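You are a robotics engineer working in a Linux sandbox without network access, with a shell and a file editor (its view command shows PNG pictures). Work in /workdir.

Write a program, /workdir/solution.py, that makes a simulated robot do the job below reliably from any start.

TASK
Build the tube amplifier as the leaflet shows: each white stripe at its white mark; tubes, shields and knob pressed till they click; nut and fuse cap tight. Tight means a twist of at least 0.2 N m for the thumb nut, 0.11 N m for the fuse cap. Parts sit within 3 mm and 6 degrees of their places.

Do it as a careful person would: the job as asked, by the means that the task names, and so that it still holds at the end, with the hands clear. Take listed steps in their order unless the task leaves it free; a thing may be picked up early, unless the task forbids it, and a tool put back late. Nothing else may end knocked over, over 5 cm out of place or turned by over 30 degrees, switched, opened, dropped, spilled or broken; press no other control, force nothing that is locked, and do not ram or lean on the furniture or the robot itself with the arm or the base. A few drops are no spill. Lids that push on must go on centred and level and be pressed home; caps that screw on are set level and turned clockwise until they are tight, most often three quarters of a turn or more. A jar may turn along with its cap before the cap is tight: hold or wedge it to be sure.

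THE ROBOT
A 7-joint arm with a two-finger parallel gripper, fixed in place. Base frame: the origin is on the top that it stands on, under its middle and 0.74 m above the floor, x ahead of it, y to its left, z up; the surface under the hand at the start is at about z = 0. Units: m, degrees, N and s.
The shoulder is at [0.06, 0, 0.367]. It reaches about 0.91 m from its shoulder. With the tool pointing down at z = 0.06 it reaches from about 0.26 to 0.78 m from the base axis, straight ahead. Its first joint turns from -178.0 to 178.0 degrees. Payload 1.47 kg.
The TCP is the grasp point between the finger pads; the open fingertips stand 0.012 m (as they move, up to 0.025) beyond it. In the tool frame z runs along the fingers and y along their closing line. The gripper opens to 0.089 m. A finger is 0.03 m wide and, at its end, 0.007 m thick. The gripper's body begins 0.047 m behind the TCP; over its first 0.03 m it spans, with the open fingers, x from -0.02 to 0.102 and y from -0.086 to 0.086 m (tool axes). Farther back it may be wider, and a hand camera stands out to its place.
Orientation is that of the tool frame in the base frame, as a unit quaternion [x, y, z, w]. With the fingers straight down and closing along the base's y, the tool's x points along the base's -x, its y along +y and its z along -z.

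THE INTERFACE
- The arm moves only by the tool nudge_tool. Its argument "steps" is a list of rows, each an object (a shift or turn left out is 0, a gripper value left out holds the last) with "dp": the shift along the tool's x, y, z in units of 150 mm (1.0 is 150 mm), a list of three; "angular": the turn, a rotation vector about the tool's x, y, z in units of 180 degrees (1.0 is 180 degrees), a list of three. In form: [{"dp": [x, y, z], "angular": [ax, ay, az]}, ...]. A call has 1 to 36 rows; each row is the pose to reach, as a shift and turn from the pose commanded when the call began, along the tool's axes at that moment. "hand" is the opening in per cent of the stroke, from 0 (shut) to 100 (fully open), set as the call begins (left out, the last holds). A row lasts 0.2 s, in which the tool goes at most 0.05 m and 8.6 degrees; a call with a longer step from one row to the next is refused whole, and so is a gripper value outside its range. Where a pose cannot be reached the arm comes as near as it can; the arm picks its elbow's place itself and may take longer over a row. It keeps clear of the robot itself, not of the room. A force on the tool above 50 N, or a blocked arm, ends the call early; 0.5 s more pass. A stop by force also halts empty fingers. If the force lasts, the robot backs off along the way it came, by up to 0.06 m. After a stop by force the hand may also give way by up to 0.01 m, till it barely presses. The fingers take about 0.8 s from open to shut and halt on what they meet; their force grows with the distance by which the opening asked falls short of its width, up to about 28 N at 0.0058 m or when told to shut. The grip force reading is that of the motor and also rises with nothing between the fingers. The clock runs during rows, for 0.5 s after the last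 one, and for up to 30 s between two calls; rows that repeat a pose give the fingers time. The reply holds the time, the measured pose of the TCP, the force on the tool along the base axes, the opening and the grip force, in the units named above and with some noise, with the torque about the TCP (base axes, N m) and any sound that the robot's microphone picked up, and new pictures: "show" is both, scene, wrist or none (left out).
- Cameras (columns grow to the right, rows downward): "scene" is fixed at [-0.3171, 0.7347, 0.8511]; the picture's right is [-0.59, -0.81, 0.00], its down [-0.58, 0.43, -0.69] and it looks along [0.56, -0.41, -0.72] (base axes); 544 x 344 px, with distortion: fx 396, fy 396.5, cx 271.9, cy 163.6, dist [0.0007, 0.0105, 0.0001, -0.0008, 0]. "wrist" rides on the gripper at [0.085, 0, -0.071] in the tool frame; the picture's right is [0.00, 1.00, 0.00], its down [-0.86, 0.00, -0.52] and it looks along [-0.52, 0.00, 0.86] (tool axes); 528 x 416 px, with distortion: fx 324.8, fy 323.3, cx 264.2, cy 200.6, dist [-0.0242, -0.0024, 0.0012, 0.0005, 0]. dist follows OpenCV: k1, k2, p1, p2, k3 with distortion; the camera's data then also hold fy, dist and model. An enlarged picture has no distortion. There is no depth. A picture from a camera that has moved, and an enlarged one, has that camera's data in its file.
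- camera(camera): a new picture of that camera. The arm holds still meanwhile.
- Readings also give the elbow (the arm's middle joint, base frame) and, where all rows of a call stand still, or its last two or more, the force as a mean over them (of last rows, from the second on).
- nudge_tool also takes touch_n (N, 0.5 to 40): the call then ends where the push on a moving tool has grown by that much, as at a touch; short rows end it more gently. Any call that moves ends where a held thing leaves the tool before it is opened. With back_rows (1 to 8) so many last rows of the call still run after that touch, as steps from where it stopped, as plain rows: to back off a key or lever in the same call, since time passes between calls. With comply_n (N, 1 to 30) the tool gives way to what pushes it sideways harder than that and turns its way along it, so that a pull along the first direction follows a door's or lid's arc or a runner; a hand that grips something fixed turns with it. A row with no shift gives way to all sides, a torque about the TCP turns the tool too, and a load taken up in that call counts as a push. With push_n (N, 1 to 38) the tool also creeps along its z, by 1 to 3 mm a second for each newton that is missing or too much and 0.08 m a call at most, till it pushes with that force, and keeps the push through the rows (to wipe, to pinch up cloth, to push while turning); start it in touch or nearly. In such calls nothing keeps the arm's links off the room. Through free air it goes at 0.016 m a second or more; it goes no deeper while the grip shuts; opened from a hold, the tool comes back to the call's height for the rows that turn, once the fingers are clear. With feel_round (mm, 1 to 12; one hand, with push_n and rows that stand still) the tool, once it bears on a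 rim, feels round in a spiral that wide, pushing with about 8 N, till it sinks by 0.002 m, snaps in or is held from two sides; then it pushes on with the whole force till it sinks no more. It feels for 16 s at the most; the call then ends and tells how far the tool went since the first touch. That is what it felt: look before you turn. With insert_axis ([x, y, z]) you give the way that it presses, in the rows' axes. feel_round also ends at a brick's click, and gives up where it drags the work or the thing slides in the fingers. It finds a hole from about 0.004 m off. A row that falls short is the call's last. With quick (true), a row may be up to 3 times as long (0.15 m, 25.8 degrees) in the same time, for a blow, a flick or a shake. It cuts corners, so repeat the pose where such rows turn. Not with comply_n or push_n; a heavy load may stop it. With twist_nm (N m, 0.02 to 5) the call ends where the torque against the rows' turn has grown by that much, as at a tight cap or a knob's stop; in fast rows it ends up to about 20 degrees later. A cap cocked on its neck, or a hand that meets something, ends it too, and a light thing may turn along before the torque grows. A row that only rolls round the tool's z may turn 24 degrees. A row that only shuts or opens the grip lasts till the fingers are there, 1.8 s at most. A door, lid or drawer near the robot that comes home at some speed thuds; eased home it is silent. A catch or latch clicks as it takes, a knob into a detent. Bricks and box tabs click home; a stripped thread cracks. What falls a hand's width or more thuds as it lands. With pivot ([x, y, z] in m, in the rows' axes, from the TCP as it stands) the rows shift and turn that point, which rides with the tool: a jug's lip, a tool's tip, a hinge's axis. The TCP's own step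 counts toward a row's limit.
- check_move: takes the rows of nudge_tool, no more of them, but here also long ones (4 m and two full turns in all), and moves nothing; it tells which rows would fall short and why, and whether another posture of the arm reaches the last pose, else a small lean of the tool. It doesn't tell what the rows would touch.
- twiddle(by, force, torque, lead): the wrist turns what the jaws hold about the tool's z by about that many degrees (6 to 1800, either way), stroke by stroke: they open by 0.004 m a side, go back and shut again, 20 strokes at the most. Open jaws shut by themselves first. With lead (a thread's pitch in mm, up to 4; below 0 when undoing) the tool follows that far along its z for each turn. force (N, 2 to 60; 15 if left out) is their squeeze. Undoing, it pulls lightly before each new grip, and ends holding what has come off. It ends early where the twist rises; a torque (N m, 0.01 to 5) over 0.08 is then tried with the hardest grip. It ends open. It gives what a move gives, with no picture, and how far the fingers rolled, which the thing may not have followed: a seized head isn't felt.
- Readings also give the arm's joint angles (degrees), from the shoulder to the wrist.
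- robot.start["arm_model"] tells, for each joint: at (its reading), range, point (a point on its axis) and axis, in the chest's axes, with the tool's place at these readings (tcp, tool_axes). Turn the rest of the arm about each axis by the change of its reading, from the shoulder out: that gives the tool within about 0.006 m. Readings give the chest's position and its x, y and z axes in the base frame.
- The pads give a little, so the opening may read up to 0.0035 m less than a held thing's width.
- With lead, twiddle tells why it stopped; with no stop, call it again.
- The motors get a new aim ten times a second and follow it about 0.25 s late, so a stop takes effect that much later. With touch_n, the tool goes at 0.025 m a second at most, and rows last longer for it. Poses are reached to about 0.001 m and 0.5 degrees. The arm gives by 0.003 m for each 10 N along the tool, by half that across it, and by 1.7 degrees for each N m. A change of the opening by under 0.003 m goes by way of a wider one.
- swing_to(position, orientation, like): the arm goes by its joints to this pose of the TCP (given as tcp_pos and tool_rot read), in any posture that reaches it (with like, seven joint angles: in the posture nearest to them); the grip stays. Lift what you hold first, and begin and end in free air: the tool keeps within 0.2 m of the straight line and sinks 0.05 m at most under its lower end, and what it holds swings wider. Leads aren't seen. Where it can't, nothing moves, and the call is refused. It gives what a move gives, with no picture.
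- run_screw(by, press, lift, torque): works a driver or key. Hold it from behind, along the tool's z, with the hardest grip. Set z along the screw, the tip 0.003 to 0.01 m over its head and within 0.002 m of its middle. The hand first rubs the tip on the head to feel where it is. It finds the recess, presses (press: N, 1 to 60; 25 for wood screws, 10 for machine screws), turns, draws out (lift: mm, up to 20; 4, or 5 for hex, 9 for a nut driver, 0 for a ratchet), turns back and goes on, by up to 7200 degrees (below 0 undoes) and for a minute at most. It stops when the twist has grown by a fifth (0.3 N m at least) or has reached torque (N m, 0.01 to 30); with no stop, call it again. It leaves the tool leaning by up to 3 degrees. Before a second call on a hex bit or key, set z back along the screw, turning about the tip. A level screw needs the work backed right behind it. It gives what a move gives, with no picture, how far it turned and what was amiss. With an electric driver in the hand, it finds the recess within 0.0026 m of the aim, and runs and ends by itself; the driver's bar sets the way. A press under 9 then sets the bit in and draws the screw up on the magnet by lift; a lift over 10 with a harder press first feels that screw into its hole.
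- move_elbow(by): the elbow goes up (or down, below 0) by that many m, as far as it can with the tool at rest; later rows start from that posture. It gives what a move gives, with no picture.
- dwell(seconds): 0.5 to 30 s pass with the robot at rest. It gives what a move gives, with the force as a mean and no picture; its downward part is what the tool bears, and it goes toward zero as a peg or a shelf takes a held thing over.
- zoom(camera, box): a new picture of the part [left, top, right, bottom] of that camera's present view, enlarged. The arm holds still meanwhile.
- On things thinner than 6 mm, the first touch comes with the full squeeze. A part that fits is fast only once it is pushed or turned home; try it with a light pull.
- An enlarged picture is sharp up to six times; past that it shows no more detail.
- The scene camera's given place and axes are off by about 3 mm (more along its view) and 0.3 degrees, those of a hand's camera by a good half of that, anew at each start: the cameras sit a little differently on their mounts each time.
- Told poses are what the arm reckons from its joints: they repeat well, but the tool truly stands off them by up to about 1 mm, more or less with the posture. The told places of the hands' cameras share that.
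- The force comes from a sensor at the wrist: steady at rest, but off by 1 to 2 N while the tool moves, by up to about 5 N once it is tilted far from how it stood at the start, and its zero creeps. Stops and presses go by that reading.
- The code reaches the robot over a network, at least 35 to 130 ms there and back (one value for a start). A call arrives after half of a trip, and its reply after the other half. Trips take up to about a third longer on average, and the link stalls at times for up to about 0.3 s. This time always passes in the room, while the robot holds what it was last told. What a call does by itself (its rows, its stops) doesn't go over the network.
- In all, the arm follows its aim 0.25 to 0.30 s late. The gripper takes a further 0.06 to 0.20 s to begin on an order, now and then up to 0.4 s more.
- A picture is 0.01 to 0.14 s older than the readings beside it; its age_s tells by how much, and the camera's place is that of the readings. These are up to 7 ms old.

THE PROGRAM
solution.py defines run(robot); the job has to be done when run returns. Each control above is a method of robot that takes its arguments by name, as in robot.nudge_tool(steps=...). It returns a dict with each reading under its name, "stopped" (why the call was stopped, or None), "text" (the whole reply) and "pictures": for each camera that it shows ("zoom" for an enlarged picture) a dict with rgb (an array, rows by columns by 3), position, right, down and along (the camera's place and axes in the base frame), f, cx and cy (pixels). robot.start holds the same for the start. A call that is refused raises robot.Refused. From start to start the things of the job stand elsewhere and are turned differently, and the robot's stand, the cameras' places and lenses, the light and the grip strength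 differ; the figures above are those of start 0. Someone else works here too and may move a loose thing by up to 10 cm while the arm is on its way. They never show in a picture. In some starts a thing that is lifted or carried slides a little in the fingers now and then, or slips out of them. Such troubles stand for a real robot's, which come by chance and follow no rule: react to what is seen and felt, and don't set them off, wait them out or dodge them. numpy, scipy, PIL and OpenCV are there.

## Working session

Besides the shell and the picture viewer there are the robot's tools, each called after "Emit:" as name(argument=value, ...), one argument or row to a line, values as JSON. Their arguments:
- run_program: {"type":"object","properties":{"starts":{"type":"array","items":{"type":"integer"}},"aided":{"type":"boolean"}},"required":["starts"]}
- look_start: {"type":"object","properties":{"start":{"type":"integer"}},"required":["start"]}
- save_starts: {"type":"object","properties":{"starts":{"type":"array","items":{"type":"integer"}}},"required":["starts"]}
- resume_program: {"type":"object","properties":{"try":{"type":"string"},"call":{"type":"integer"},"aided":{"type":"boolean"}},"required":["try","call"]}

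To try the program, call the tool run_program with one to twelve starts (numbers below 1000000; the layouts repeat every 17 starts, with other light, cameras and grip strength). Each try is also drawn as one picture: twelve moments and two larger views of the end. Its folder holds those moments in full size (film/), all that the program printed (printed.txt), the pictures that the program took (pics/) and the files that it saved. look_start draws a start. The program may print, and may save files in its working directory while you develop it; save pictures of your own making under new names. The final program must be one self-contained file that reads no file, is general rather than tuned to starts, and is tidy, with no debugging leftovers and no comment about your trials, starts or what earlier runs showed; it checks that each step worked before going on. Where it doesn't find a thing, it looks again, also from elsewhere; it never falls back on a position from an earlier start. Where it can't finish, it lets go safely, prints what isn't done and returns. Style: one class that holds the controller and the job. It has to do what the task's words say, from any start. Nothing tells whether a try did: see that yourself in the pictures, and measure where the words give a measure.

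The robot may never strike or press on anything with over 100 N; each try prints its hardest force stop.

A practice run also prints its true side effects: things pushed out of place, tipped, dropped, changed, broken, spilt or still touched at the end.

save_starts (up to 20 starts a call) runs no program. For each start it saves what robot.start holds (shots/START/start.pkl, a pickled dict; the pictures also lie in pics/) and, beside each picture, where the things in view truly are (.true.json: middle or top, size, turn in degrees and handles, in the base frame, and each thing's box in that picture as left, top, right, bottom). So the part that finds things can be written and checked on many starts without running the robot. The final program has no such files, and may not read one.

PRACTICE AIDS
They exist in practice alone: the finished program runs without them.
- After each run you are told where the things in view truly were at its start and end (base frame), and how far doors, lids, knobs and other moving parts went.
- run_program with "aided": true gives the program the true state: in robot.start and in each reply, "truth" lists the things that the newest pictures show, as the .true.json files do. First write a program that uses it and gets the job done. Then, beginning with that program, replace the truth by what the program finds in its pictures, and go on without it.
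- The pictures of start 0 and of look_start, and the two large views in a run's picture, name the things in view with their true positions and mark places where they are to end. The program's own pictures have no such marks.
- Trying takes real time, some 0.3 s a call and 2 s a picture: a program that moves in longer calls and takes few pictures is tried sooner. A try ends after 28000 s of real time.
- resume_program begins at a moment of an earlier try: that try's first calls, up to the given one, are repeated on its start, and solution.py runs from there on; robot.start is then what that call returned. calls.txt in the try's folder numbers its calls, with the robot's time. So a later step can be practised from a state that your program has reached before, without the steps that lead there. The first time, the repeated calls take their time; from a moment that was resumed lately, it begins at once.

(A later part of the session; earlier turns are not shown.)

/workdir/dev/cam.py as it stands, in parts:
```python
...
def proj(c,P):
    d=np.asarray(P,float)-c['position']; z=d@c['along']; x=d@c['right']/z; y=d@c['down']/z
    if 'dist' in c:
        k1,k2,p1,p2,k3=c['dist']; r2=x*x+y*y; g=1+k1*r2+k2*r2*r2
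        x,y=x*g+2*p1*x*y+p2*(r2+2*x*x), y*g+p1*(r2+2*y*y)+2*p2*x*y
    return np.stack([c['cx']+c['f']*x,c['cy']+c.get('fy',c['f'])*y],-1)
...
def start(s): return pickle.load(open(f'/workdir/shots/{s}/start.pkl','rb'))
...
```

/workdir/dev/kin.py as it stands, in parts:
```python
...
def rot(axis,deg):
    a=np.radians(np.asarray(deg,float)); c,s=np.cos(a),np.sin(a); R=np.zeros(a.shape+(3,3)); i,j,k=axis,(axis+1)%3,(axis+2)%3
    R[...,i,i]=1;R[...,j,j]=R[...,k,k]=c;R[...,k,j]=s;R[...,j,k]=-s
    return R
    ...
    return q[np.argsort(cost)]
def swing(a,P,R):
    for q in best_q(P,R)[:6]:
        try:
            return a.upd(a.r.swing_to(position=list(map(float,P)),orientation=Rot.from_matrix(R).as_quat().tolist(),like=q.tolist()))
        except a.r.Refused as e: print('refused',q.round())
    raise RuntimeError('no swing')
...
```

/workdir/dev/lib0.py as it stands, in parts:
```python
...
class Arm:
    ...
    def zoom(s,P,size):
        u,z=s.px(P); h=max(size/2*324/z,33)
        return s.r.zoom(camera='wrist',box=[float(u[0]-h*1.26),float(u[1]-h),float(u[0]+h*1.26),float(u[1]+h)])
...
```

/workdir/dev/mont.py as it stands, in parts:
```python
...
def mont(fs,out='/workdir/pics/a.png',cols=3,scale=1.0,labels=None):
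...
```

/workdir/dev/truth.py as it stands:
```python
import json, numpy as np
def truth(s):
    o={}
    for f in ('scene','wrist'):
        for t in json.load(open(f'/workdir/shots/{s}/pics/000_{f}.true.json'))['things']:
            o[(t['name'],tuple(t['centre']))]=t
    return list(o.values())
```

```bash
cd /workdir; for d in runs/013_start*; do echo "=== $d"; cat $d/printed.txt | cut -c1-260; done
```

```text
=== runs/013_start12
grip       t12 p[ 0.3336 -0.3842  0.0537] F[0.0, -0.1, 0.4] M[0.03, 0.03, 0.0] o0.0700 ff28 ['mean force: [0.05, -0.11, 0.17]']
lift       t13 p[ 0.3344 -0.3843  0.1132] F[0.0, -0.2, -1.5] M[0.01, -0.03, -0.01] o0.0700 ff28 []
touch4     t20 p[ 0.3254 -0.1311  0.1569] F[0.5, -0.2, -1.0] M[0.08, 0.0, -0.02] o0.0700 ff28 ['stopped in row 6: the force on the tool changed by as much as was asked; the commanded pose now lies on the ro']
feel       t27 p[ 0.3268 -0.1288  0.1039] F[-0.7, -0.2, 0.6] M[0.05, -0.05, 0.0] o0.0700 ff28 ['mean force: [0.15, 0.51, 0.69]', 'the tool went since the first touch: [0.0007, 0.0026, -0.0518]', 'stopped in row 3: it sank and bears again, or is held from two s
touch6     t28 p[ 0.327  -0.1289  0.1039] F[-0.6, -0.3, 0.6] M[0.06, -0.04, -0.01] o0.0700 ff28 ['stopped in row 2: the force on the tool changed by as much as was asked; the commanded pose now lies on the ro']
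off        t32 p[ 0.3265 -0.128   0.1535] F[0.0, -0.2, -0.3] M[0.04, -0.02, 0.0] o0.0824 ff0 []
refused [-60. -48.   2. 170.   1.  58.   0.]
refused [-54. -48.  -5. 170.  -5.  58.   5.]
refused [-67. -49.   9. 170.   8.  59.  -5.]
grip       t42 p[ 0.176  -0.1921  0.0279] F[0.2, -0.1, -0.1] M[0.0, 0.0, 0.01] o0.0272 ff28 ['mean force: [0.02, -0.08, 0.63]']
lift       t44 p[ 0.1763 -0.1914  0.0875] F[-0.1, -0.1, -0.7] M[0.0, -0.03, 0.0] o0.0272 ff28 []
touch4     t54 p[ 0.3256 -0.1309  0.1458] F[0.1, 0.8, 0.3] M[0.02, 0.01, 0.01] o0.0272 ff28 ['stopped in row 8: the force on the tool changed by as much as was asked; the commanded pose now lies on the ro']
turn       t58 p[ 0.3256 -0.1308  0.1435] F[1.0, 3.2, 0.9] M[0.07, -0.04, 0.0] o0.0272 ff28 []
open       t59 p[ 0.3256 -0.1317  0.1436] F[0.1, 0.2, 0.2] M[-0.03, -0.03, -0.01] o0.0372 ff0 ['mean force: [0.36, 0.86, 0.33]']
shut       t63 p[ 0.3261 -0.1303  0.1434] F[2.9, 2.8, 0.3] M[0.02, -0.05, 0.0] o0.0272 ff28 ['mean force: [2.34, 1.98, 0.23]']
turn       t66 p[ 0.3262 -0.1292  0.1428] F[2.9, 6.4, 2.9] M[0.2, -0.09, 0.03] o0.0272 ff28 []
open       t68 p[ 0.3263 -0.1292  0.1428] F[0.0, 0.0, 0.2] M[0.01, -0.03, -0.01] o0.0372 ff0 ['mean force: [0.07, 0.01, 0.36]']
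shut       t72 p[ 0.3265 -0.1305  0.1418] F[3.4, 2.4, 0.2] M[0.01, -0.04, -0.01] o0.0272 ff28 ['mean force: [2.21, 1.8, 0.31]']
turn       t75 p[ 0.3265 -0.1291  0.1412] F[2.4, 6.3, 2.5] M[0.1, -0.09, 0.03] o0.0268 ff28 []
open       t77 p[ 0.3265 -0.1291  0.1411] F[-0.1, 0.2, 0.2] M[-0.02, -0.03, -0.01] o0.0372 ff0 ['mean force: [-0.01, 0.18, 0.2]']
shut       t81 p[ 0.3265 -0.1302  0.1403] F[2.7, 2.5, 0.3] M[0.01, -0.06, 0.02] o0.0268 ff28 ['mean force: [2.12, 1.92, 0.29]']
turn       t84 p[ 0.3263 -0.1294  0.1396] F[2.2, 6.5, 2.8] M[0.01, -0.21, 0.04] o0.0268 ff28 []
open       t86 p[ 0.3263 -0.1294  0.1396] F[-0.2, 0.2, 0.2] M[-0.03, -0.05, 0.01] o0.0372 ff0 ['mean force: [-0.09, 0.13, 0.32]']
shut       t90 p[ 0.3265 -0.1306  0.1388] F[3.5, 2.8, 0.5] M[0.05, -0.04, 0.01] o0.0268 ff28 ['mean force: [2.59, 2.21, 0.3]']
turn       t93 p[ 0.3265 -0.1291  0.138 ] F[3.2, 9.7, 3.5] M[0.07, -0.21, 0.01] o0.0268 ff28 []
open       t94 p[ 0.3266 -0.1291  0.138 ] F[0.1, 0.0, 0.4] M[-0.02, -0.01, -0.01] o0.0372 ff0 ['mean force: [0.1, 0.17, 0.29]']
shut       t98 p[ 0.3265 -0.1305  0.1374] F[2.7, 2.4, 0.1] M[-0.03, -0.05, 0.01] o0.0268 ff28 ['mean force: [2.09, 1.58, 0.25]']
turn       t101 p[ 0.3267 -0.1292  0.1367] F[2.8, 6.7, 2.4] M[0.22, -0.24, 0.01] o0.0268 ff28 []
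open       t103 p[ 0.3268 -0.1292  0.1367] F[0.0, -0.1, 0.4] M[0.01, -0.02, -0.01] o0.0372 ff0 ['mean force: [-0.13, 0.08, 0.31]']
shut       t107 p[ 0.3265 -0.1306  0.1362] F[2.7, 1.9, 0.2] M[0.05, -0.07, 0.0] o0.0268 ff28 ['mean force: [1.83, 1.56, 0.45]']
turn       t110 p[ 0.3263 -0.1291  0.1356] F[2.7, 6.6, 3.0] M[0.04, 0.01, 0.01] o0.0268 ff28 []
open       t112 p[ 0.3263 -0.129   0.1355] F[-0.2, -0.2, 0.4] M[0.03, -0.07, 0.0] o0.0372 ff0 ['mean force: [-0.04, -0.01, 0.53]']
shut       t116 p[ 0.3265 -0.1306  0.134 ] F[2.5, 2.8, 0.4] M[-0.03, -0.1, 0.0] o0.0268 ff28 ['mean force: [1.61, 1.88, 0.41]']
turn       t119 p[ 0.3264 -0.129   0.1333] F[2.4, 5.6, 2.9] M[0.24, -0.08, -0.01] o0.0268 ff28 []
open       t121 p[ 0.3264 -0.129   0.1333] F[-0.1, 0.3, 0.5] M[-0.06, -0.04, 0.0] o0.0372 ff0 ['mean force: [-0.16, 0.06, 0.47]']
shut       t125 p[ 0.3266 -0.1306  0.1334] F[2.4, 1.9, 0.5] M[-0.03, -0.1, -0.02] o0.0268 ff28 ['mean force: [1.49, 1.3, 0.48]']
off        t128 p[ 0.3252 -0.1311  0.1831] F[-0.3, 0.1, 0.2] M[-0.02, -0.07, -0.01] o0.0392 ff0 []
=== runs/013_start29
grip       t13 p[ 0.253  -0.2367  0.0294] F[-0.3, 0.1, 0.2] M[0.02, -0.04, 0.01] o0.0309 ff28 ['mean force: [-0.23, 0.04, 0.03]']
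lift       t14 p[ 0.2535 -0.2369  0.0903] F[-0.4, 0.0, -0.3] M[0.0, -0.06, 0.0] o0.0309 ff28 []
touch3     t22 p[ 0.2466 -0.1028  0.0944] F[0.0, -0.2, 0.4] M[0.02, -0.04, 0.0] o0.0309 ff28 ['stopped in row 4: the force on the tool changed by as much as was asked; the commanded pose now lies on the ro']
step       t22 p[ 0.2467 -0.1028  0.0943] F[-1.1, 0.4, 3.7] M[0.02, -0.04, 0.0] o0.0309 ff28 []
step       t23 p[ 0.2467 -0.1029  0.0943] F[-0.6, 1.2, 6.4] M[0.07, -0.04, 0.01] o0.0309 ff28 []
step       t24 p[ 0.2467 -0.103   0.0943] F[-1.5, 1.5, 10.2] M[0.1, -0.01, 0.01] o0.0309 ff28 []
step       t25 p[ 0.2469 -0.1032  0.0942] F[-2.1, 1.3, 13.4] M[0.1, -0.01, 0.01] o0.0309 ff28 []
step       t25 p[ 0.2469 -0.1032  0.0943] F[-3.2, 2.0, 17.3] M[0.13, 0.05, 0.01] o0.0309 ff27 []
step       t26 p[ 0.2473 -0.1031  0.0942] F[-4.6, 0.4, 20.3] M[0.13, 0.11, 0.02] o0.0309 ff27 []
step       t27 p[ 0.2475 -0.1033  0.0938] F[-4.9, 2.3, 23.2] M[0.17, 0.13, 0.02] o0.0309 ff28 []
step       t28 p[ 0.2476 -0.1034  0.0937] F[-4.1, 0.3, 23.4] M[0.11, 0.1, 0.02] o0.0309 ff28 []
step       t28 p[ 0.248  -0.104   0.0926] F[-5.0, 0.0, 25.2] M[0.12, 0.13, 0.02] o0.0309 ff28 []
step       t29 p[ 0.248  -0.1041  0.0916] F[-4.8, 0.3, 25.2] M[0.12, 0.15, 0.02] o0.0309 ff28 []
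step       t30 p[ 0.248  -0.1041  0.0914] F[-5.3, 0.8, 27.0] M[0.15, 0.17, 0.02] o0.0309 ff28 []
step       t31 p[ 0.2476 -0.104   0.088 ] F[-3.0, -0.2, 14.7] M[0.06, 0.02, 0.01] o0.0309 ff28 []
step       t32 p[ 0.2471 -0.1028  0.087 ] F[-1.8, 0.7, 14.0] M[0.07, 0.06, 0.01] o0.0309 ff27 []
step       t32 p[ 0.2471 -0.1021  0.0864] F[-4.6, 4.9, 22.9] M[0.18, 0.06, 0.02] o0.0309 ff28 []
off        t36 p[ 0.246  -0.1024  0.1302] F[0.1, -0.1, 0.0] M[0.01, 0.0, 0.0] o0.0432 ff0 []
=== runs/013_start46
grip       t14 p[0.5112 0.1133 0.0697] F[-0.3, -0.1, 0.3] M[0.0, -0.06, 0.0] o0.0281 ff23 ['mean force: [-0.25, -0.02, 0.33]']
lift       t16 p[0.5109 0.1127 0.1299] F[-0.4, 0.0, -0.2] M[-0.01, -0.06, 0.01] o0.0281 ff23 []
touch3     t24 p[0.3653 0.0509 0.119 ] F[0.3, 0.7, -0.4] M[0.04, -0.08, 0.0] o0.0281 ff23 ['stopped in row 9: the force on the tool changed by as much as was asked; the commanded pose now lies on the ro']
step       t25 p[0.3653 0.0506 0.1184] F[1.7, 2.9, 0.2] M[0.14, -0.12, 0.0] o0.0281 ff23 []
step       t26 p[0.3654 0.0507 0.1168] F[1.4, 2.7, 0.6] M[0.12, -0.13, 0.0] o0.0281 ff23 []
step       t26 p[0.3656 0.0511 0.1158] F[1.6, 4.1, 0.4] M[0.05, -0.09, -0.01] o0.0281 ff23 ['heard: snap']
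step       t27 p[0.3656 0.0511 0.1158] F[0.2, 2.7, 4.2] M[0.05, -0.08, 0.0] o0.0281 ff23 []
step       t28 p[0.3656 0.0511 0.1158] F[-0.8, 2.4, 7.2] M[0.05, -0.03, 0.0] o0.0281 ff22 []
step       t29 p[0.3656 0.0511 0.1158] F[-2.2, 2.2, 10.3] M[0.05, -0.02, 0.0] o0.0281 ff24 []
step       t30 p[0.3657 0.0511 0.1158] F[-3.3, 2.1, 13.3] M[0.03, 0.01, -0.01] o0.0281 ff22 []
step       t31 p[0.3657 0.0511 0.1158] F[-4.3, 1.9, 16.1] M[0.02, 0.05, 0.0] o0.0281 ff23 []
step       t32 p[0.3657 0.0511 0.1158] F[-6.7, 1.6, 22.0] M[0.0, 0.07, 0.01] o0.0281 ff23 []
step       t33 p[0.3657 0.0512 0.1158] F[-7.8, 1.4, 25.0] M[0.0, 0.12, 0.0] o0.0281 ff23 []
step       t34 p[0.3657 0.0511 0.1157] F[-8.9, 1.0, 27.8] M[0.02, 0.13, 0.04] o0.0281 ff23 []
step       t34 p[0.3658 0.0513 0.1153] F[-9.4, 1.0, 29.4] M[0.04, 0.15, -0.01] o0.0281 ff22 []
step       t35 p[0.3658 0.0513 0.1134] F[-8.9, 1.6, 29.1] M[0.02, 0.12, 0.0] o0.0281 ff22 []
step       t36 p[0.3659 0.0515 0.1122] F[-8.4, 1.5, 27.4] M[0.0, 0.12, 0.0] o0.0276 ff23 []
step       t37 p[0.3661 0.0515 0.1113] F[-9.0, 3.7, 27.9] M[0.07, 0.13, -0.01] o0.0281 ff23 []
step       t38 p[0.3661 0.0516 0.1102] F[-9.1, 3.7, 28.3] M[0.07, 0.15, 0.0] o0.0281 ff23 []
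off        t42 p[0.3643 0.0496 0.1496] F[-0.2, 0.2, 0.1] M[-0.02, -0.04, 0.01] o0.0423 ff0 []
grip       t52 p[0.5013 0.3318 0.0794] F[0.0, 0.0, 0.4] M[-0.02, -0.01, 0.0] o0.0396 ff22 ['mean force: [-0.12, -0.06, 0.33]']
lift       t55 p[0.5006 0.3327 0.1387] F[-0.1, 0.0, -0.6] M[0.01, -0.02, 0.0] o0.0396 ff23 []
touch3     t65 p[0.3651 0.0504 0.1294] F[0.9, 2.9, -2.4] M[0.0, -0.08, 0.04] o0.0396 ff23 ['heard: snap', 'stopped in row 21: the force on the tool changed by as much as was asked; the commanded pose now lies on the r']
step       t66 p[0.3651 0.0504 0.1294] F[-0.4, 2.7, 0.5] M[0.02, -0.05, 0.02] o0.0396 ff22 []
step       t67 p[0.3651 0.0504 0.1294] F[-1.5, 2.5, 3.5] M[0.02, -0.02, 0.04] o0.0396 ff23 []
step       t68 p[0.3651 0.0504 0.1294] F[-4.0, 2.1, 9.3] M[0.0, 0.01, 0.04] o0.0396 ff22 []
step       t68 p[0.3652 0.0504 0.1294] F[-5.2, 2.0, 12.2] M[-0.01, 0.04, 0.04] o0.0396 ff23 []
step       t69 p[0.3652 0.0504 0.1293] F[-6.2, 1.7, 14.9] M[0.04, 0.08, 0.05] o0.0396 ff23 []
step       t70 p[0.3655 0.0506 0.1284] F[-6.2, 2.0, 15.8] M[0.03, 0.09, 0.07] o0.0396 ff23 []
step       t71 p[0.3655 0.0505 0.1263] F[-5.8, 2.1, 14.3] M[0.03, 0.05, 0.09] o0.0396 ff23 []
step       t72 p[0.3657 0.0509 0.1256] F[-6.3, 1.6, 16.1] M[0.06, 0.08, 0.07] o0.0391 ff23 []
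step       t73 p[0.3658 0.051  0.1251] F[-6.5, 1.7, 16.0] M[0.05, 0.07, 0.08] o0.0391 ff23 []
step       t74 p[0.366  0.051  0.1228] F[-5.8, 2.1, 14.0] M[0.05, 0.1, 0.1] o0.0391 ff23 []
step       t75 p[0.366  0.051  0.1226] F[-5.3, 3.5, 15.6] M[0.1, 0.08, 0.06] o0.0391 ff22 []
step       t76 p[0.3658 0.0512 0.1215] F[-5.4, 3.6, 16.4] M[0.09, 0.06, 0.11] o0.0391 ff23 []
step       t76 p[0.3658 0.0513 0.1208] F[-5.3, 3.5, 16.5] M[0.11, 0.04, 0.1] o0.0391 ff22 []
step       t77 p[0.3658 0.0513 0.1199] F[-5.3, 3.6, 16.7] M[0.09, 0.05, 0.11] o0.0389 ff23 []
step       t78 p[0.366  0.0512 0.1187] F[-5.9, 3.4, 17.9] M[0.1, 0.07, 0.09] o0.0389 ff23 []
step       t79 p[0.3659 0.0513 0.1171] F[-5.9, 3.6, 17.2] M[0.1, 0.05, 0.06] o0.0389 ff22 []
off        t83 p[0.3654 0.0489 0.1614] F[-0.3, 0.0, 0.1] M[0.0, -0.05, 0.0] o0.0513 ff0 []
=== runs/013_start63
grip       t13 p[0.3098 0.1936 0.0277] F[0.8, -0.8, 1.4] M[-0.02, 0.0, -0.01] o0.0347 ff28 ['mean force: [0.28, -0.47, 0.86]']
Traceback (most recent call last):
  File "solution.py", line 155, in run
    a.go(P+[0,0,.12],R); a.zoom(a.p,.13)
                         ~~~~~~^^^^^^^^^
  File "solution.py", line 39, in zoom
    return s.r.zoom(camera='wrist',box=[float(u[0]-h*1.26),float(u[1]-h),float(u[0]+h*1.26),float(u[1]+h)])
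           ~~~~~~~~^^^^^^^^^^^^^^^^^^^^^^^^^^^^^^^^^^^^^^^^^^^^^^^^^^^^^^^^^^^^^^^^^^^^^^^^^^^^^^^^^^^^^^^^
Refused: 512.7116915686483 is not a number from 0 to 416
```

```bash
cd /workdir; ls runs/013_start46 runs/013_start46/pics runs/013_start12/pics runs/013_start29/pics; python3 - <<'E'
import sys,glob; sys.path.insert(0,'dev')
from mont import mont
fs=sorted(glob.glob('runs/013_start46/pics/*zoom.png'))+sorted(glob.glob('runs/013_start29/pics/*zoom.png'))
mont(fs,cols=3,scale=0.9)
E
```

```text
runs/013_start12/pics:
000_scene.json
000_scene.png
000_wrist.json
000_wrist.png
012_zoom.json
012_zoom.png
024_zoom.json
024_zoom.png
037_zoom.json
037_zoom.png
091_zoom.json
091_zoom.png

runs/013_start29/pics:
000_scene.json
000_scene.png
000_wrist.json
000_wrist.png
012_zoom.json
012_zoom.png
018_zoom.json
018_zoom.png
039_zoom.json
039_zoom.png

runs/013_start46:
calls.txt
film
film.png
pics
printed.txt
solution.py

runs/013_start46/pics:
000_scene.json
000_scene.png
000_wrist.json
000_wrist.png
012_zoom.json
012_zoom.png
018_zoom.json
018_zoom.png
042_zoom.json
042_zoom.png
052_zoom.json
052_zoom.png
058_zoom.json
058_zoom.png
082_zoom.json
082_zoom.png
```

View /workdir/pics/a.png

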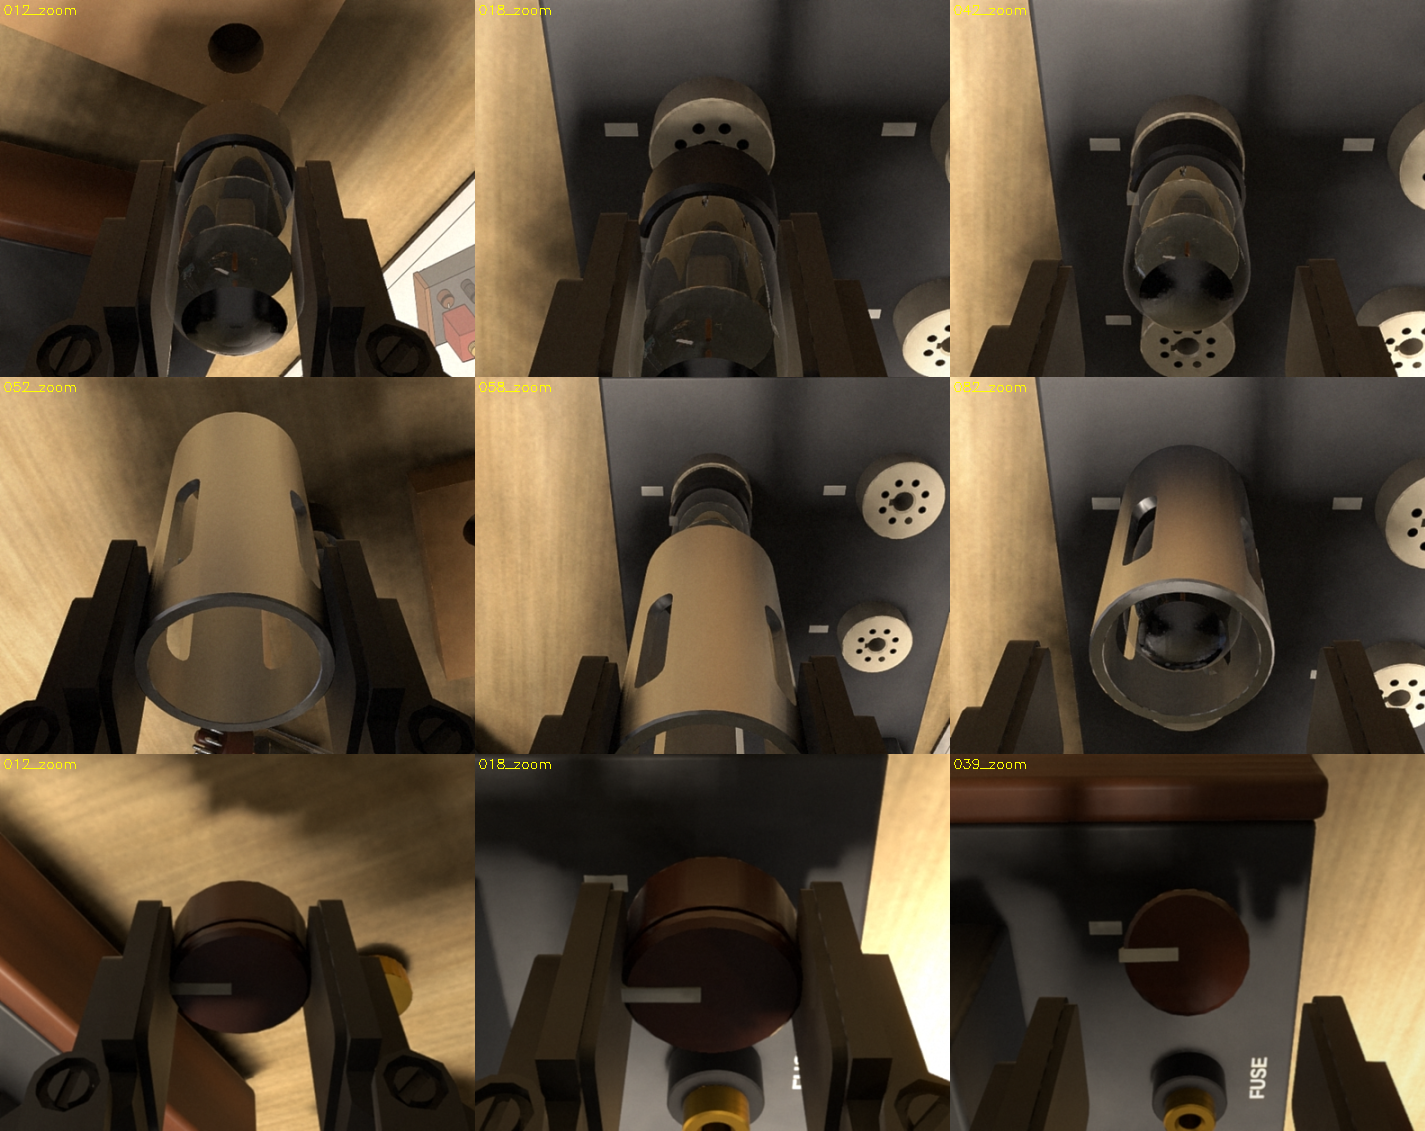

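```bash
cd /workdir; python3 - <<'E'
import sys,glob; sys.path.insert(0,'dev')
from mont import mont
fs=[f'shots/{s}/pics/000_scene.png' for s in (0,1,2,3,4,5,7,8,9,11,13,15)]
mont(fs,cols=3,scale=1,labels=[0,1,2,3,4,5,7,8,9,11,13,15])
E
```

```text
(no output)
```

View /workdir/pics/a.png

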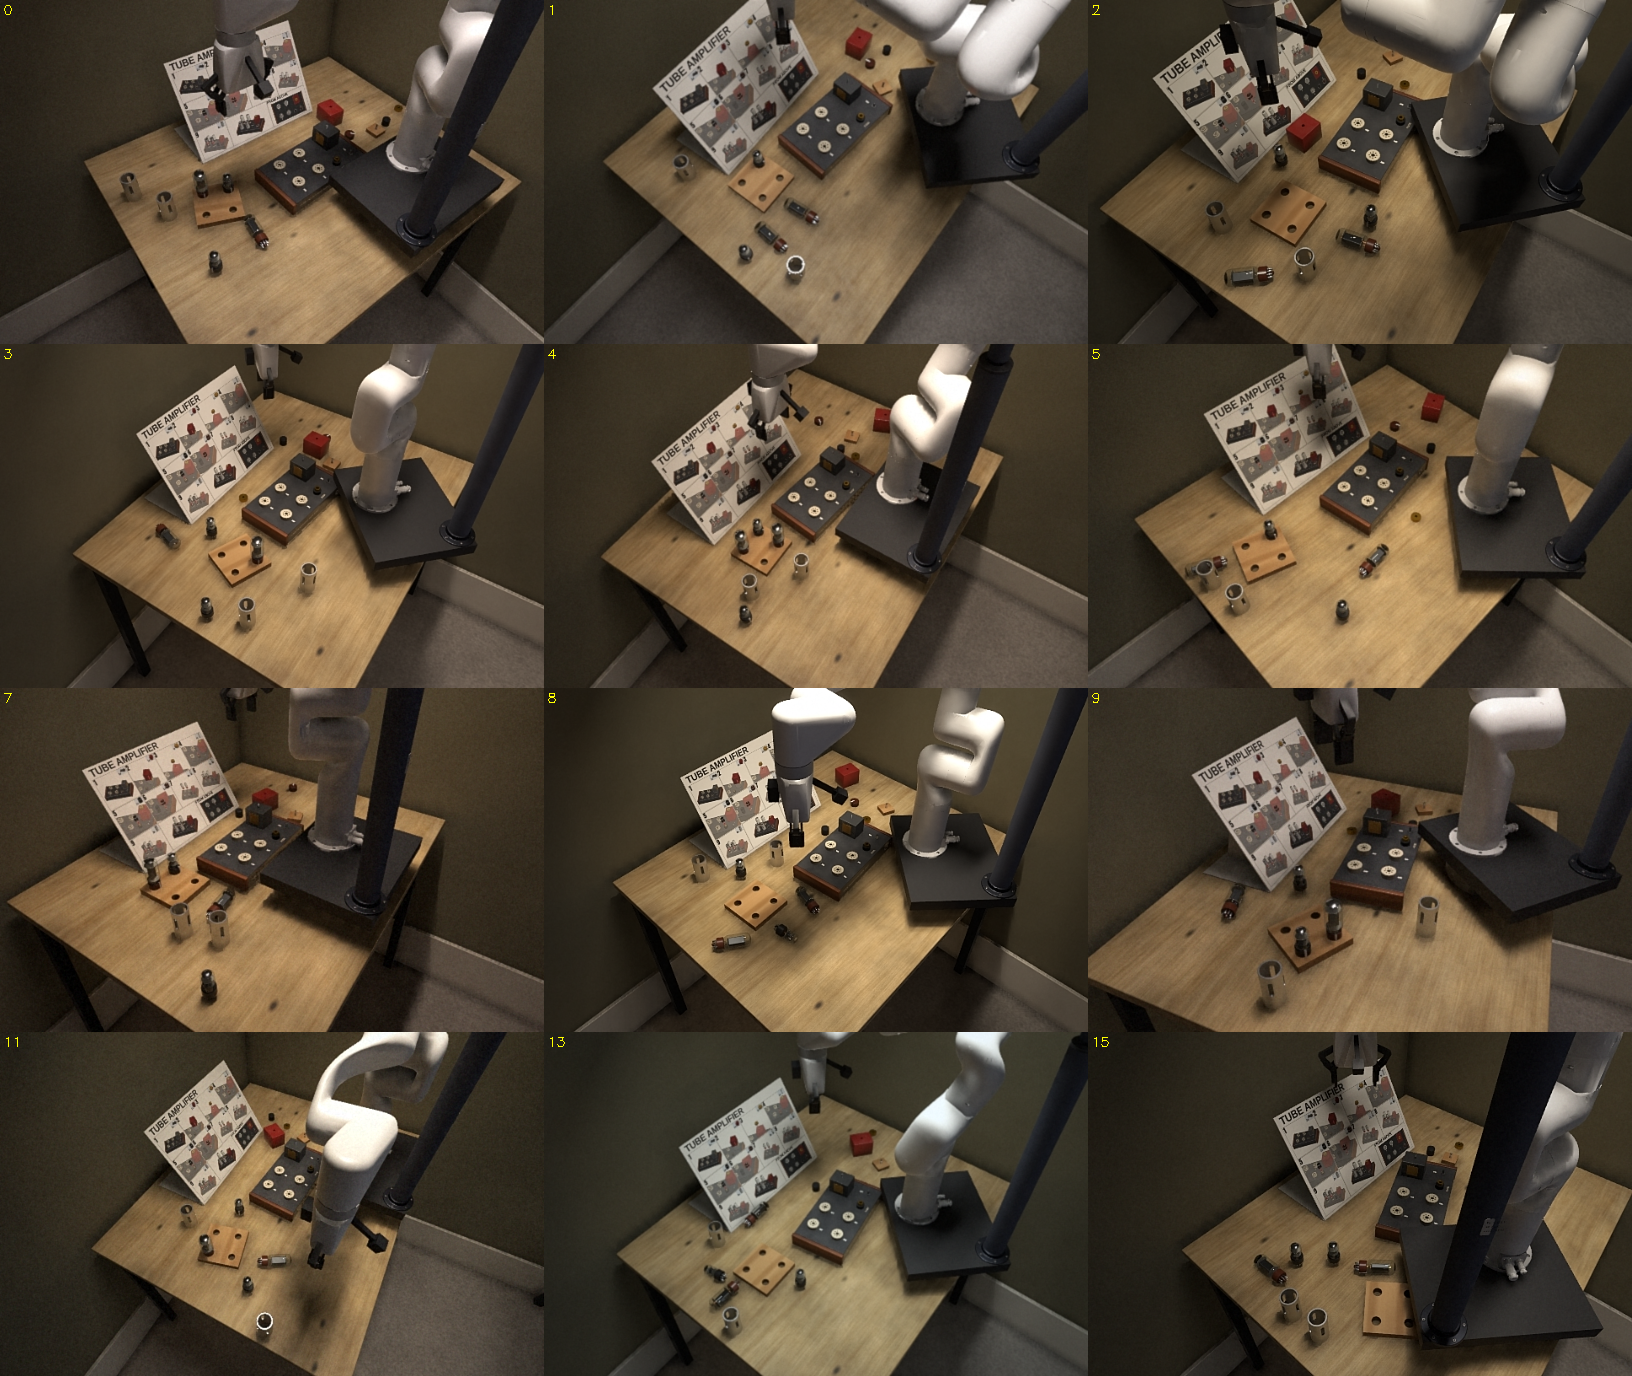

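```bash
cd /workdir; python3 - <<'E'
import sys; sys.path.insert(0,'dev')
from truth import truth
from cam import *
for t in truth(13): print({k:v for k,v in t.items() if k!='box'})
s=start(13); print(s.keys()); print(s['text'][:1500]); print(s['arm_model'])
for k in range(17):
    print(k,len(truth(k)),[ (t['centre'],t.get('turn',t.get('yaw'))) for t in truth(k) if 'leaf' in t['name'] or 'chassis' in t['name']], start(k)['tcp_pos'])
E
cat dev/ov2.py | head -40
```

```text
{'name': 'amplifier chassis', 'centre': [0.272, -0.058, 0.06], 'size': [0.294, 0.164, 0.119], 'yaw': -126.0, 'tilt': 0, 'foot_top_z': [0.0, 0.119]}
{'name': 'transformer cover', 'centre': [0.15, -0.367, 0.029], 'size': [0.056, 0.07, 0.058], 'yaw': 97.0, 'tilt': 0, 'foot_top_z': [0.0, 0.058]}
{'name': 'tall vacuum tube', 'centre': [0.616, 0.166, 0.017], 'size': [0.036, 0.036, 0.101], 'yaw': 134.0, 'tilt': 90, 'foot_top_z': [-0.005, 0.039]}
{'name': 'tall vacuum tube', 'centre': [0.524, -0.105, 0.017], 'size': [0.036, 0.036, 0.101], 'yaw': -42.0, 'tilt': 90, 'foot_top_z': [-0.005, 0.039]}
{'name': 'short vacuum tube', 'centre': [0.645, 0.093, 0.015], 'size': [0.031, 0.031, 0.073], 'yaw': 57.0, 'tilt': 92, 'foot_top_z': [-0.008, 0.038]}
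{'name': 'short vacuum tube', 'centre': [0.412, 0.154, 0.037], 'size': [0.031, 0.031, 0.073], 'yaw': 123.0, 'tilt': 0, 'foot_top_z': [0.0, 0.073]}
{'name': 'tube shield', 'centre': [0.594, 0.26, 0.039], 'size': [0.039, 0.039, 0.078], 'yaw': -50.0, 'tilt': 0, 'foot_top_z': [0.0, 0.078]}
{'name': 'tube shield', 'centre': [0.639, -0.023, 0.039], 'size': [0.039, 0.039, 0.078], 'yaw': 116.0, 'tilt': 0, 'foot_top_z': [0.0, 0.078]}
{'name': 'thumb nut', 'centre': [0.091, -0.447, 0.007], 'size': [0.027, 0.027, 0.014], 'yaw': 147.0, 'tilt': 0, 'foot_top_z': [0.0, 0.014]}
{'name': 'fuse cap', 'centre': [0.328, -0.201, 0.013], 'size': [0.026, 0.026, 0.025], 'yaw': -104.0, 'tilt': 0, 'foot_top_z': [0.0, 0.025]}
{'name': 'leaflet', 'centre': [0.522, -0.268, 0.133], 'size': [0.42, 0.193, 0.265], 'yaw': -135.0, 'tilt': 0, 'foot_top_z': [0.0, 0.265]}
{'name': 'fuse block', 'centre': [0.096, -0.282, 0.007], 'size': [0.044, 0.044, 0.014], 'yaw': -161.0, 'tilt': 0, 'foot_top_z': [0.0, 0.014]}
dict_keys(['stopped', 'text', 'time_s', 'tcp_pos', 'tool_rot', 'contact_force', 'moment', 'opening', 'finger_force', 'joint angles', 'elbow', 'chest position', 'chest axes', 'pictures', 'arm_model'])
time_s: 0.0
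tcp_pos: [0.3301, -0.2465, 0.3267]
tool_rot: [0.0, 1.0, 0.0, -0.001]
contact_force: [0.0, 0.0, 0.0]
moment: [0.0, 0.0, 0.0]
opening: 0.0888
finger_force: 0.1
joint angles: [-47.6, -20.0, 4.8, 137.0, 1.8, 63.0, 136.1]
elbow: [0.029, 0.041, 0.66]
chest position: [0.0002, -0.0001, 0.367]
chest axes: [[1.0, -0.0002, 0.0], [0.0002, 1.0, 0.0], [0.0, 0.0, 1.0]]
{'at': [-47.57, -19.99, 4.75, 136.95, 1.76, 63.03, 136.08], 'range': [[-175.0, 175.0], [-116.0, 118.0], [-175.0, 175.0], [-3.0, 181.0], [-175.0, 175.0], [-95.0, 178.0], [-175.0, 175.0]], 'point': [[0.06, 0.0, 0.0], [0.06, 0.0, 0.0], [-0.0076, 0.0739, 0.2754], [0.0288, 0.0406, 0.2933], [0.2756, -0.1937, 0.2067], [0.2756, -0.1937, 0.2067], [0.3303, -0.2465, 0.1096]], 'axis': [[0.0, 0.0, 1.0], [0.7381, 0.6747, 0.0], [-0.2306, 0.2523, 0.9398], [0.683, 0.7299, -0.0283], [0.6416, -0.618, -0.4542], [0.6934, 0.7206, -0.0009], [-0.0012, -0.0001, -1.0]], 'slides': [False, False, False, False, False, False, False], 'tcp': [0.3301, -0.2465, -0.0402], 'tool_axes': [[-1.0, -0.0003, 0.0012], [-0.0003, 1.0, -0.0001], [-0.0012, -0.0001, -1.0]]}
0 13 [([0.233, 0.184, 0.06], -87.0), ([0.545, 0.209, 0.133], -91.0)] [0.2859, 0.3756, 0.319]
1 13 [([0.328, -0.016, 0.06], -139.0), ([0.565, -0.124, 0.133], -131.0)] [0.4512, -0.1034, 0.3261]
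2 12 [([0.231, -0.11, 0.06], -130.0), ([0.504, -0.268, 0.133], -135.0)] [0.461, -0.038, 0.3224]
3 13 [([0.259, -0.105, 0.06], -142.0), ([0.483, -0.302, 0.133], -137.0)] [0.2971, -0.3539, 0.265]
4 14 [([0.255, 0.085, 0.06], -97.0), ([0.516, 0.184, 0.133], -92.0)] [0.3785, 0.1452, 0.2995]
5 13 [([0.325, -0.098, 0.06], -126.0), ([0.554, -0.216, 0.133], -133.0)] [0.4662, -0.2011, 0.2852]
6 13 [([0.295, -0.067, 0.06], -144.0), ([0.477, -0.216, 0.133], -133.0)] [0.4619, 0.0274, 0.2849]
7 12 [([0.27, 0.06, 0.06], -90.0), ([0.559, 0.08, 0.133], -90.0)] [0.4412, -0.1396, 0.3231]
8 12 [([0.284, -0.035, 0.06], -130.0)] [0.4218, 0.2069, 0.3553]
9 12 [([0.24, -0.116, 0.06], -130.0), ([0.432, -0.342, 0.133], -136.0)] [0.3915, -0.0073, 0.3704]
10 12 [([0.027, -0.238, 0.06], 172.0)] [0.4259, -0.1254, 0.3609]
11 11 [([0.239, 0.187, 0.06], -94.0)] [0.0249, 0.5144, 0.2781]
12 13 [([0.344, -0.042, 0.06], -125.0), ([0.528, -0.186, 0.133], -136.0)] [0.4123, -0.3098, 0.3422]
13 12 [([0.272, -0.058, 0.06], -126.0), ([0.522, -0.268, 0.133], -135.0)] [0.3301, -0.2465, 0.3267]
14 13 [([0.324, -0.105, 0.06], -135.0), ([0.52, -0.261, 0.133], -136.0)] [0.436, 0.0064, 0.3513]
15 12 [([0.292, 0.134, 0.06], -23.0), ([0.474, 0.312, 0.133], -46.0)] [0.4443, 0.2965, 0.3139]
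16 12 [([0.217, 0.295, 0.06], -89.0)] [-0.0596, 0.4709, 0.3291]
import sys; sys.path.insert(0,'dev')
from cam import *; from kin import *
np.set_printoptions(precision=3,suppress=True,linewidth=150)
log=pickle.load(open('runs/009_start10/armlog.pkl','rb'))
def on(k,pts,p,R,ax):
    c=log[k][0]; d=ray(c,np.array(pts)-[544*(k%3),346*(k//3)]); n=R[:,ax]
    X=c['position']+d*(((p-c['position'])@n)/(d@n))[:,None]; print(((X-p)@R*1000).round().astype(int).tolist())
p,R,E,W=fk(log[3][1]); on(3,[(178,563),(166,545),(187,528),(301,518),(322,520),(320,561),(301,561),(243,597),(287,599),(238,505),(308,510),(237,375),(356,385),(250,645),(278,645)],p,R,1)
p,R,E,W=fk(log[2][1]); on(2,[(1221,166),(1188,148),(1191,118),(1410,176),(1447,178),(1449,106),(1311,235),(1385,238),(1298,105),(1428,100)],p,R,1)
p,R,E,W=fk(log[0][1]); on(0,[(137,148),(137,163),(175,205),(190,228),(199,230),(189,200),(351,205),(405,165),(405,180),(359,215),(342,243),(363,85),(195,100)],p,R,0)
p,R,E,W=fk(log[1][1]); on(1,[(712,170),(712,180),(762,215),(776,246),(914,180),(914,195),(858,220),(843,248)],p,R,0)
q=log[4][1]; R1=rot(2,q[0]); on(4,[(824,400),(964,400),(960,440),(900,443),(822,540),(890,540)],SHOULDER,R1,0)
p,R,E,W=fk(q); R5=rot(2,q[0])@rot(1,q[1])@rot(2,q[2])@rot(1,q[3])@rot(2,q[4]); on(4,[(738,425),(775,425),(750,460),(858,490),(770,370),(815,365)],W,R5,0)
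q=log[5][1]; R2=rot(2,q[0])@rot(1,q[1]); on(5,[(1338,460),(1483,385),(1440,470),(1410,360),(1380,420)],SHOULDER,R2,1)
"".join([])
```

```bash
cd /workdir; cat > dev/t1.py <<'E'
import sys; sys.path.insert(0,'dev')
from truth import truth
from cam import *; from kin import rot
from mont import mont
ims=[]
for k in (13,3,4,5,7,9):
    c=start(k)['pictures']['scene']; L=[t for t in truth(k) if t['name']=='leaflet'][0]
    im=cv2.resize(c['rgb'][...,::-1],None,fx=1.5,fy=1.5,interpolation=cv2.INTER_CUBIC)
    im=(255*(im/255.)**.6).astype(np.uint8)
    P=np.array([[-.21,-.0965,0],[.21,-.0965,0],[.21,.038,.265],[-.21,.038,.265],[-.21,.0965,0]])@rot(2,L['yaw']).T+[*L['centre'][:2],0]
    u=proj(c,P)*1.5+.25
    for p in u: cv2.circle(im,tuple(np.round(p).astype(int)),2,(0,0,255),-1)
    ims.append(im)
mont(ims,cols=2)
E
python3 dev/t1.py
```

```text
Traceback (most recent call last):
  File "/workdir/dev/t1.py", line 3, in <module>
    from cam import *; from kin import rot
                       ^^^^^^^^^^^^^^^^^^^
  File "/workdir/dev/kin.py", line 51, in <module>
    class Exp(Arm):
              ^^^
NameError: name 'Arm' is not defined
```

View /workdir/pics/a.png

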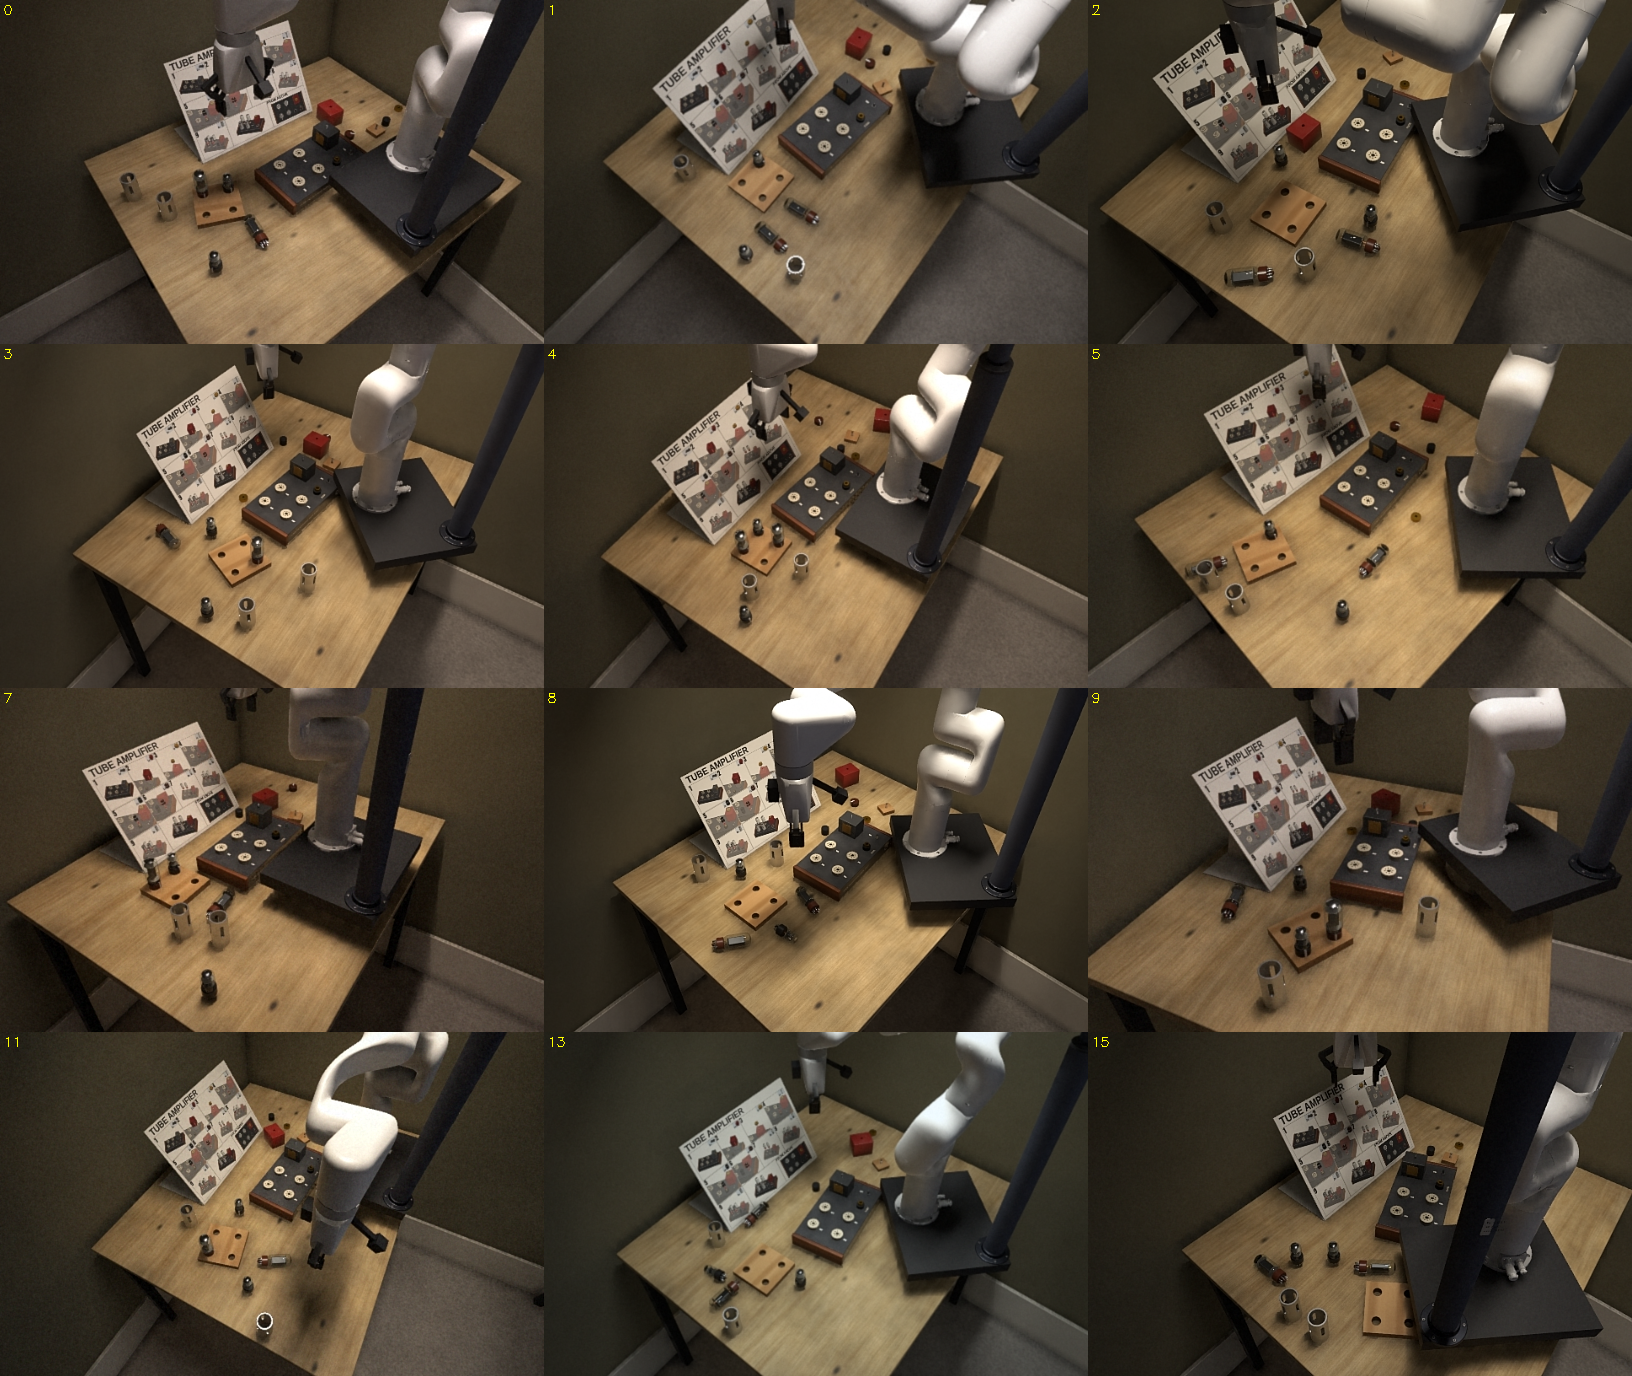

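```bash
cd /workdir; python3 - <<'E'
s=open('dev/kin.py').read()
open('dev/kin_exp.py','w').write(s)
open('dev/kin.py','w').write(s[:s.index('def swing(')])
E
python3 dev/t1.py && echo ok
```

```text
ok
```

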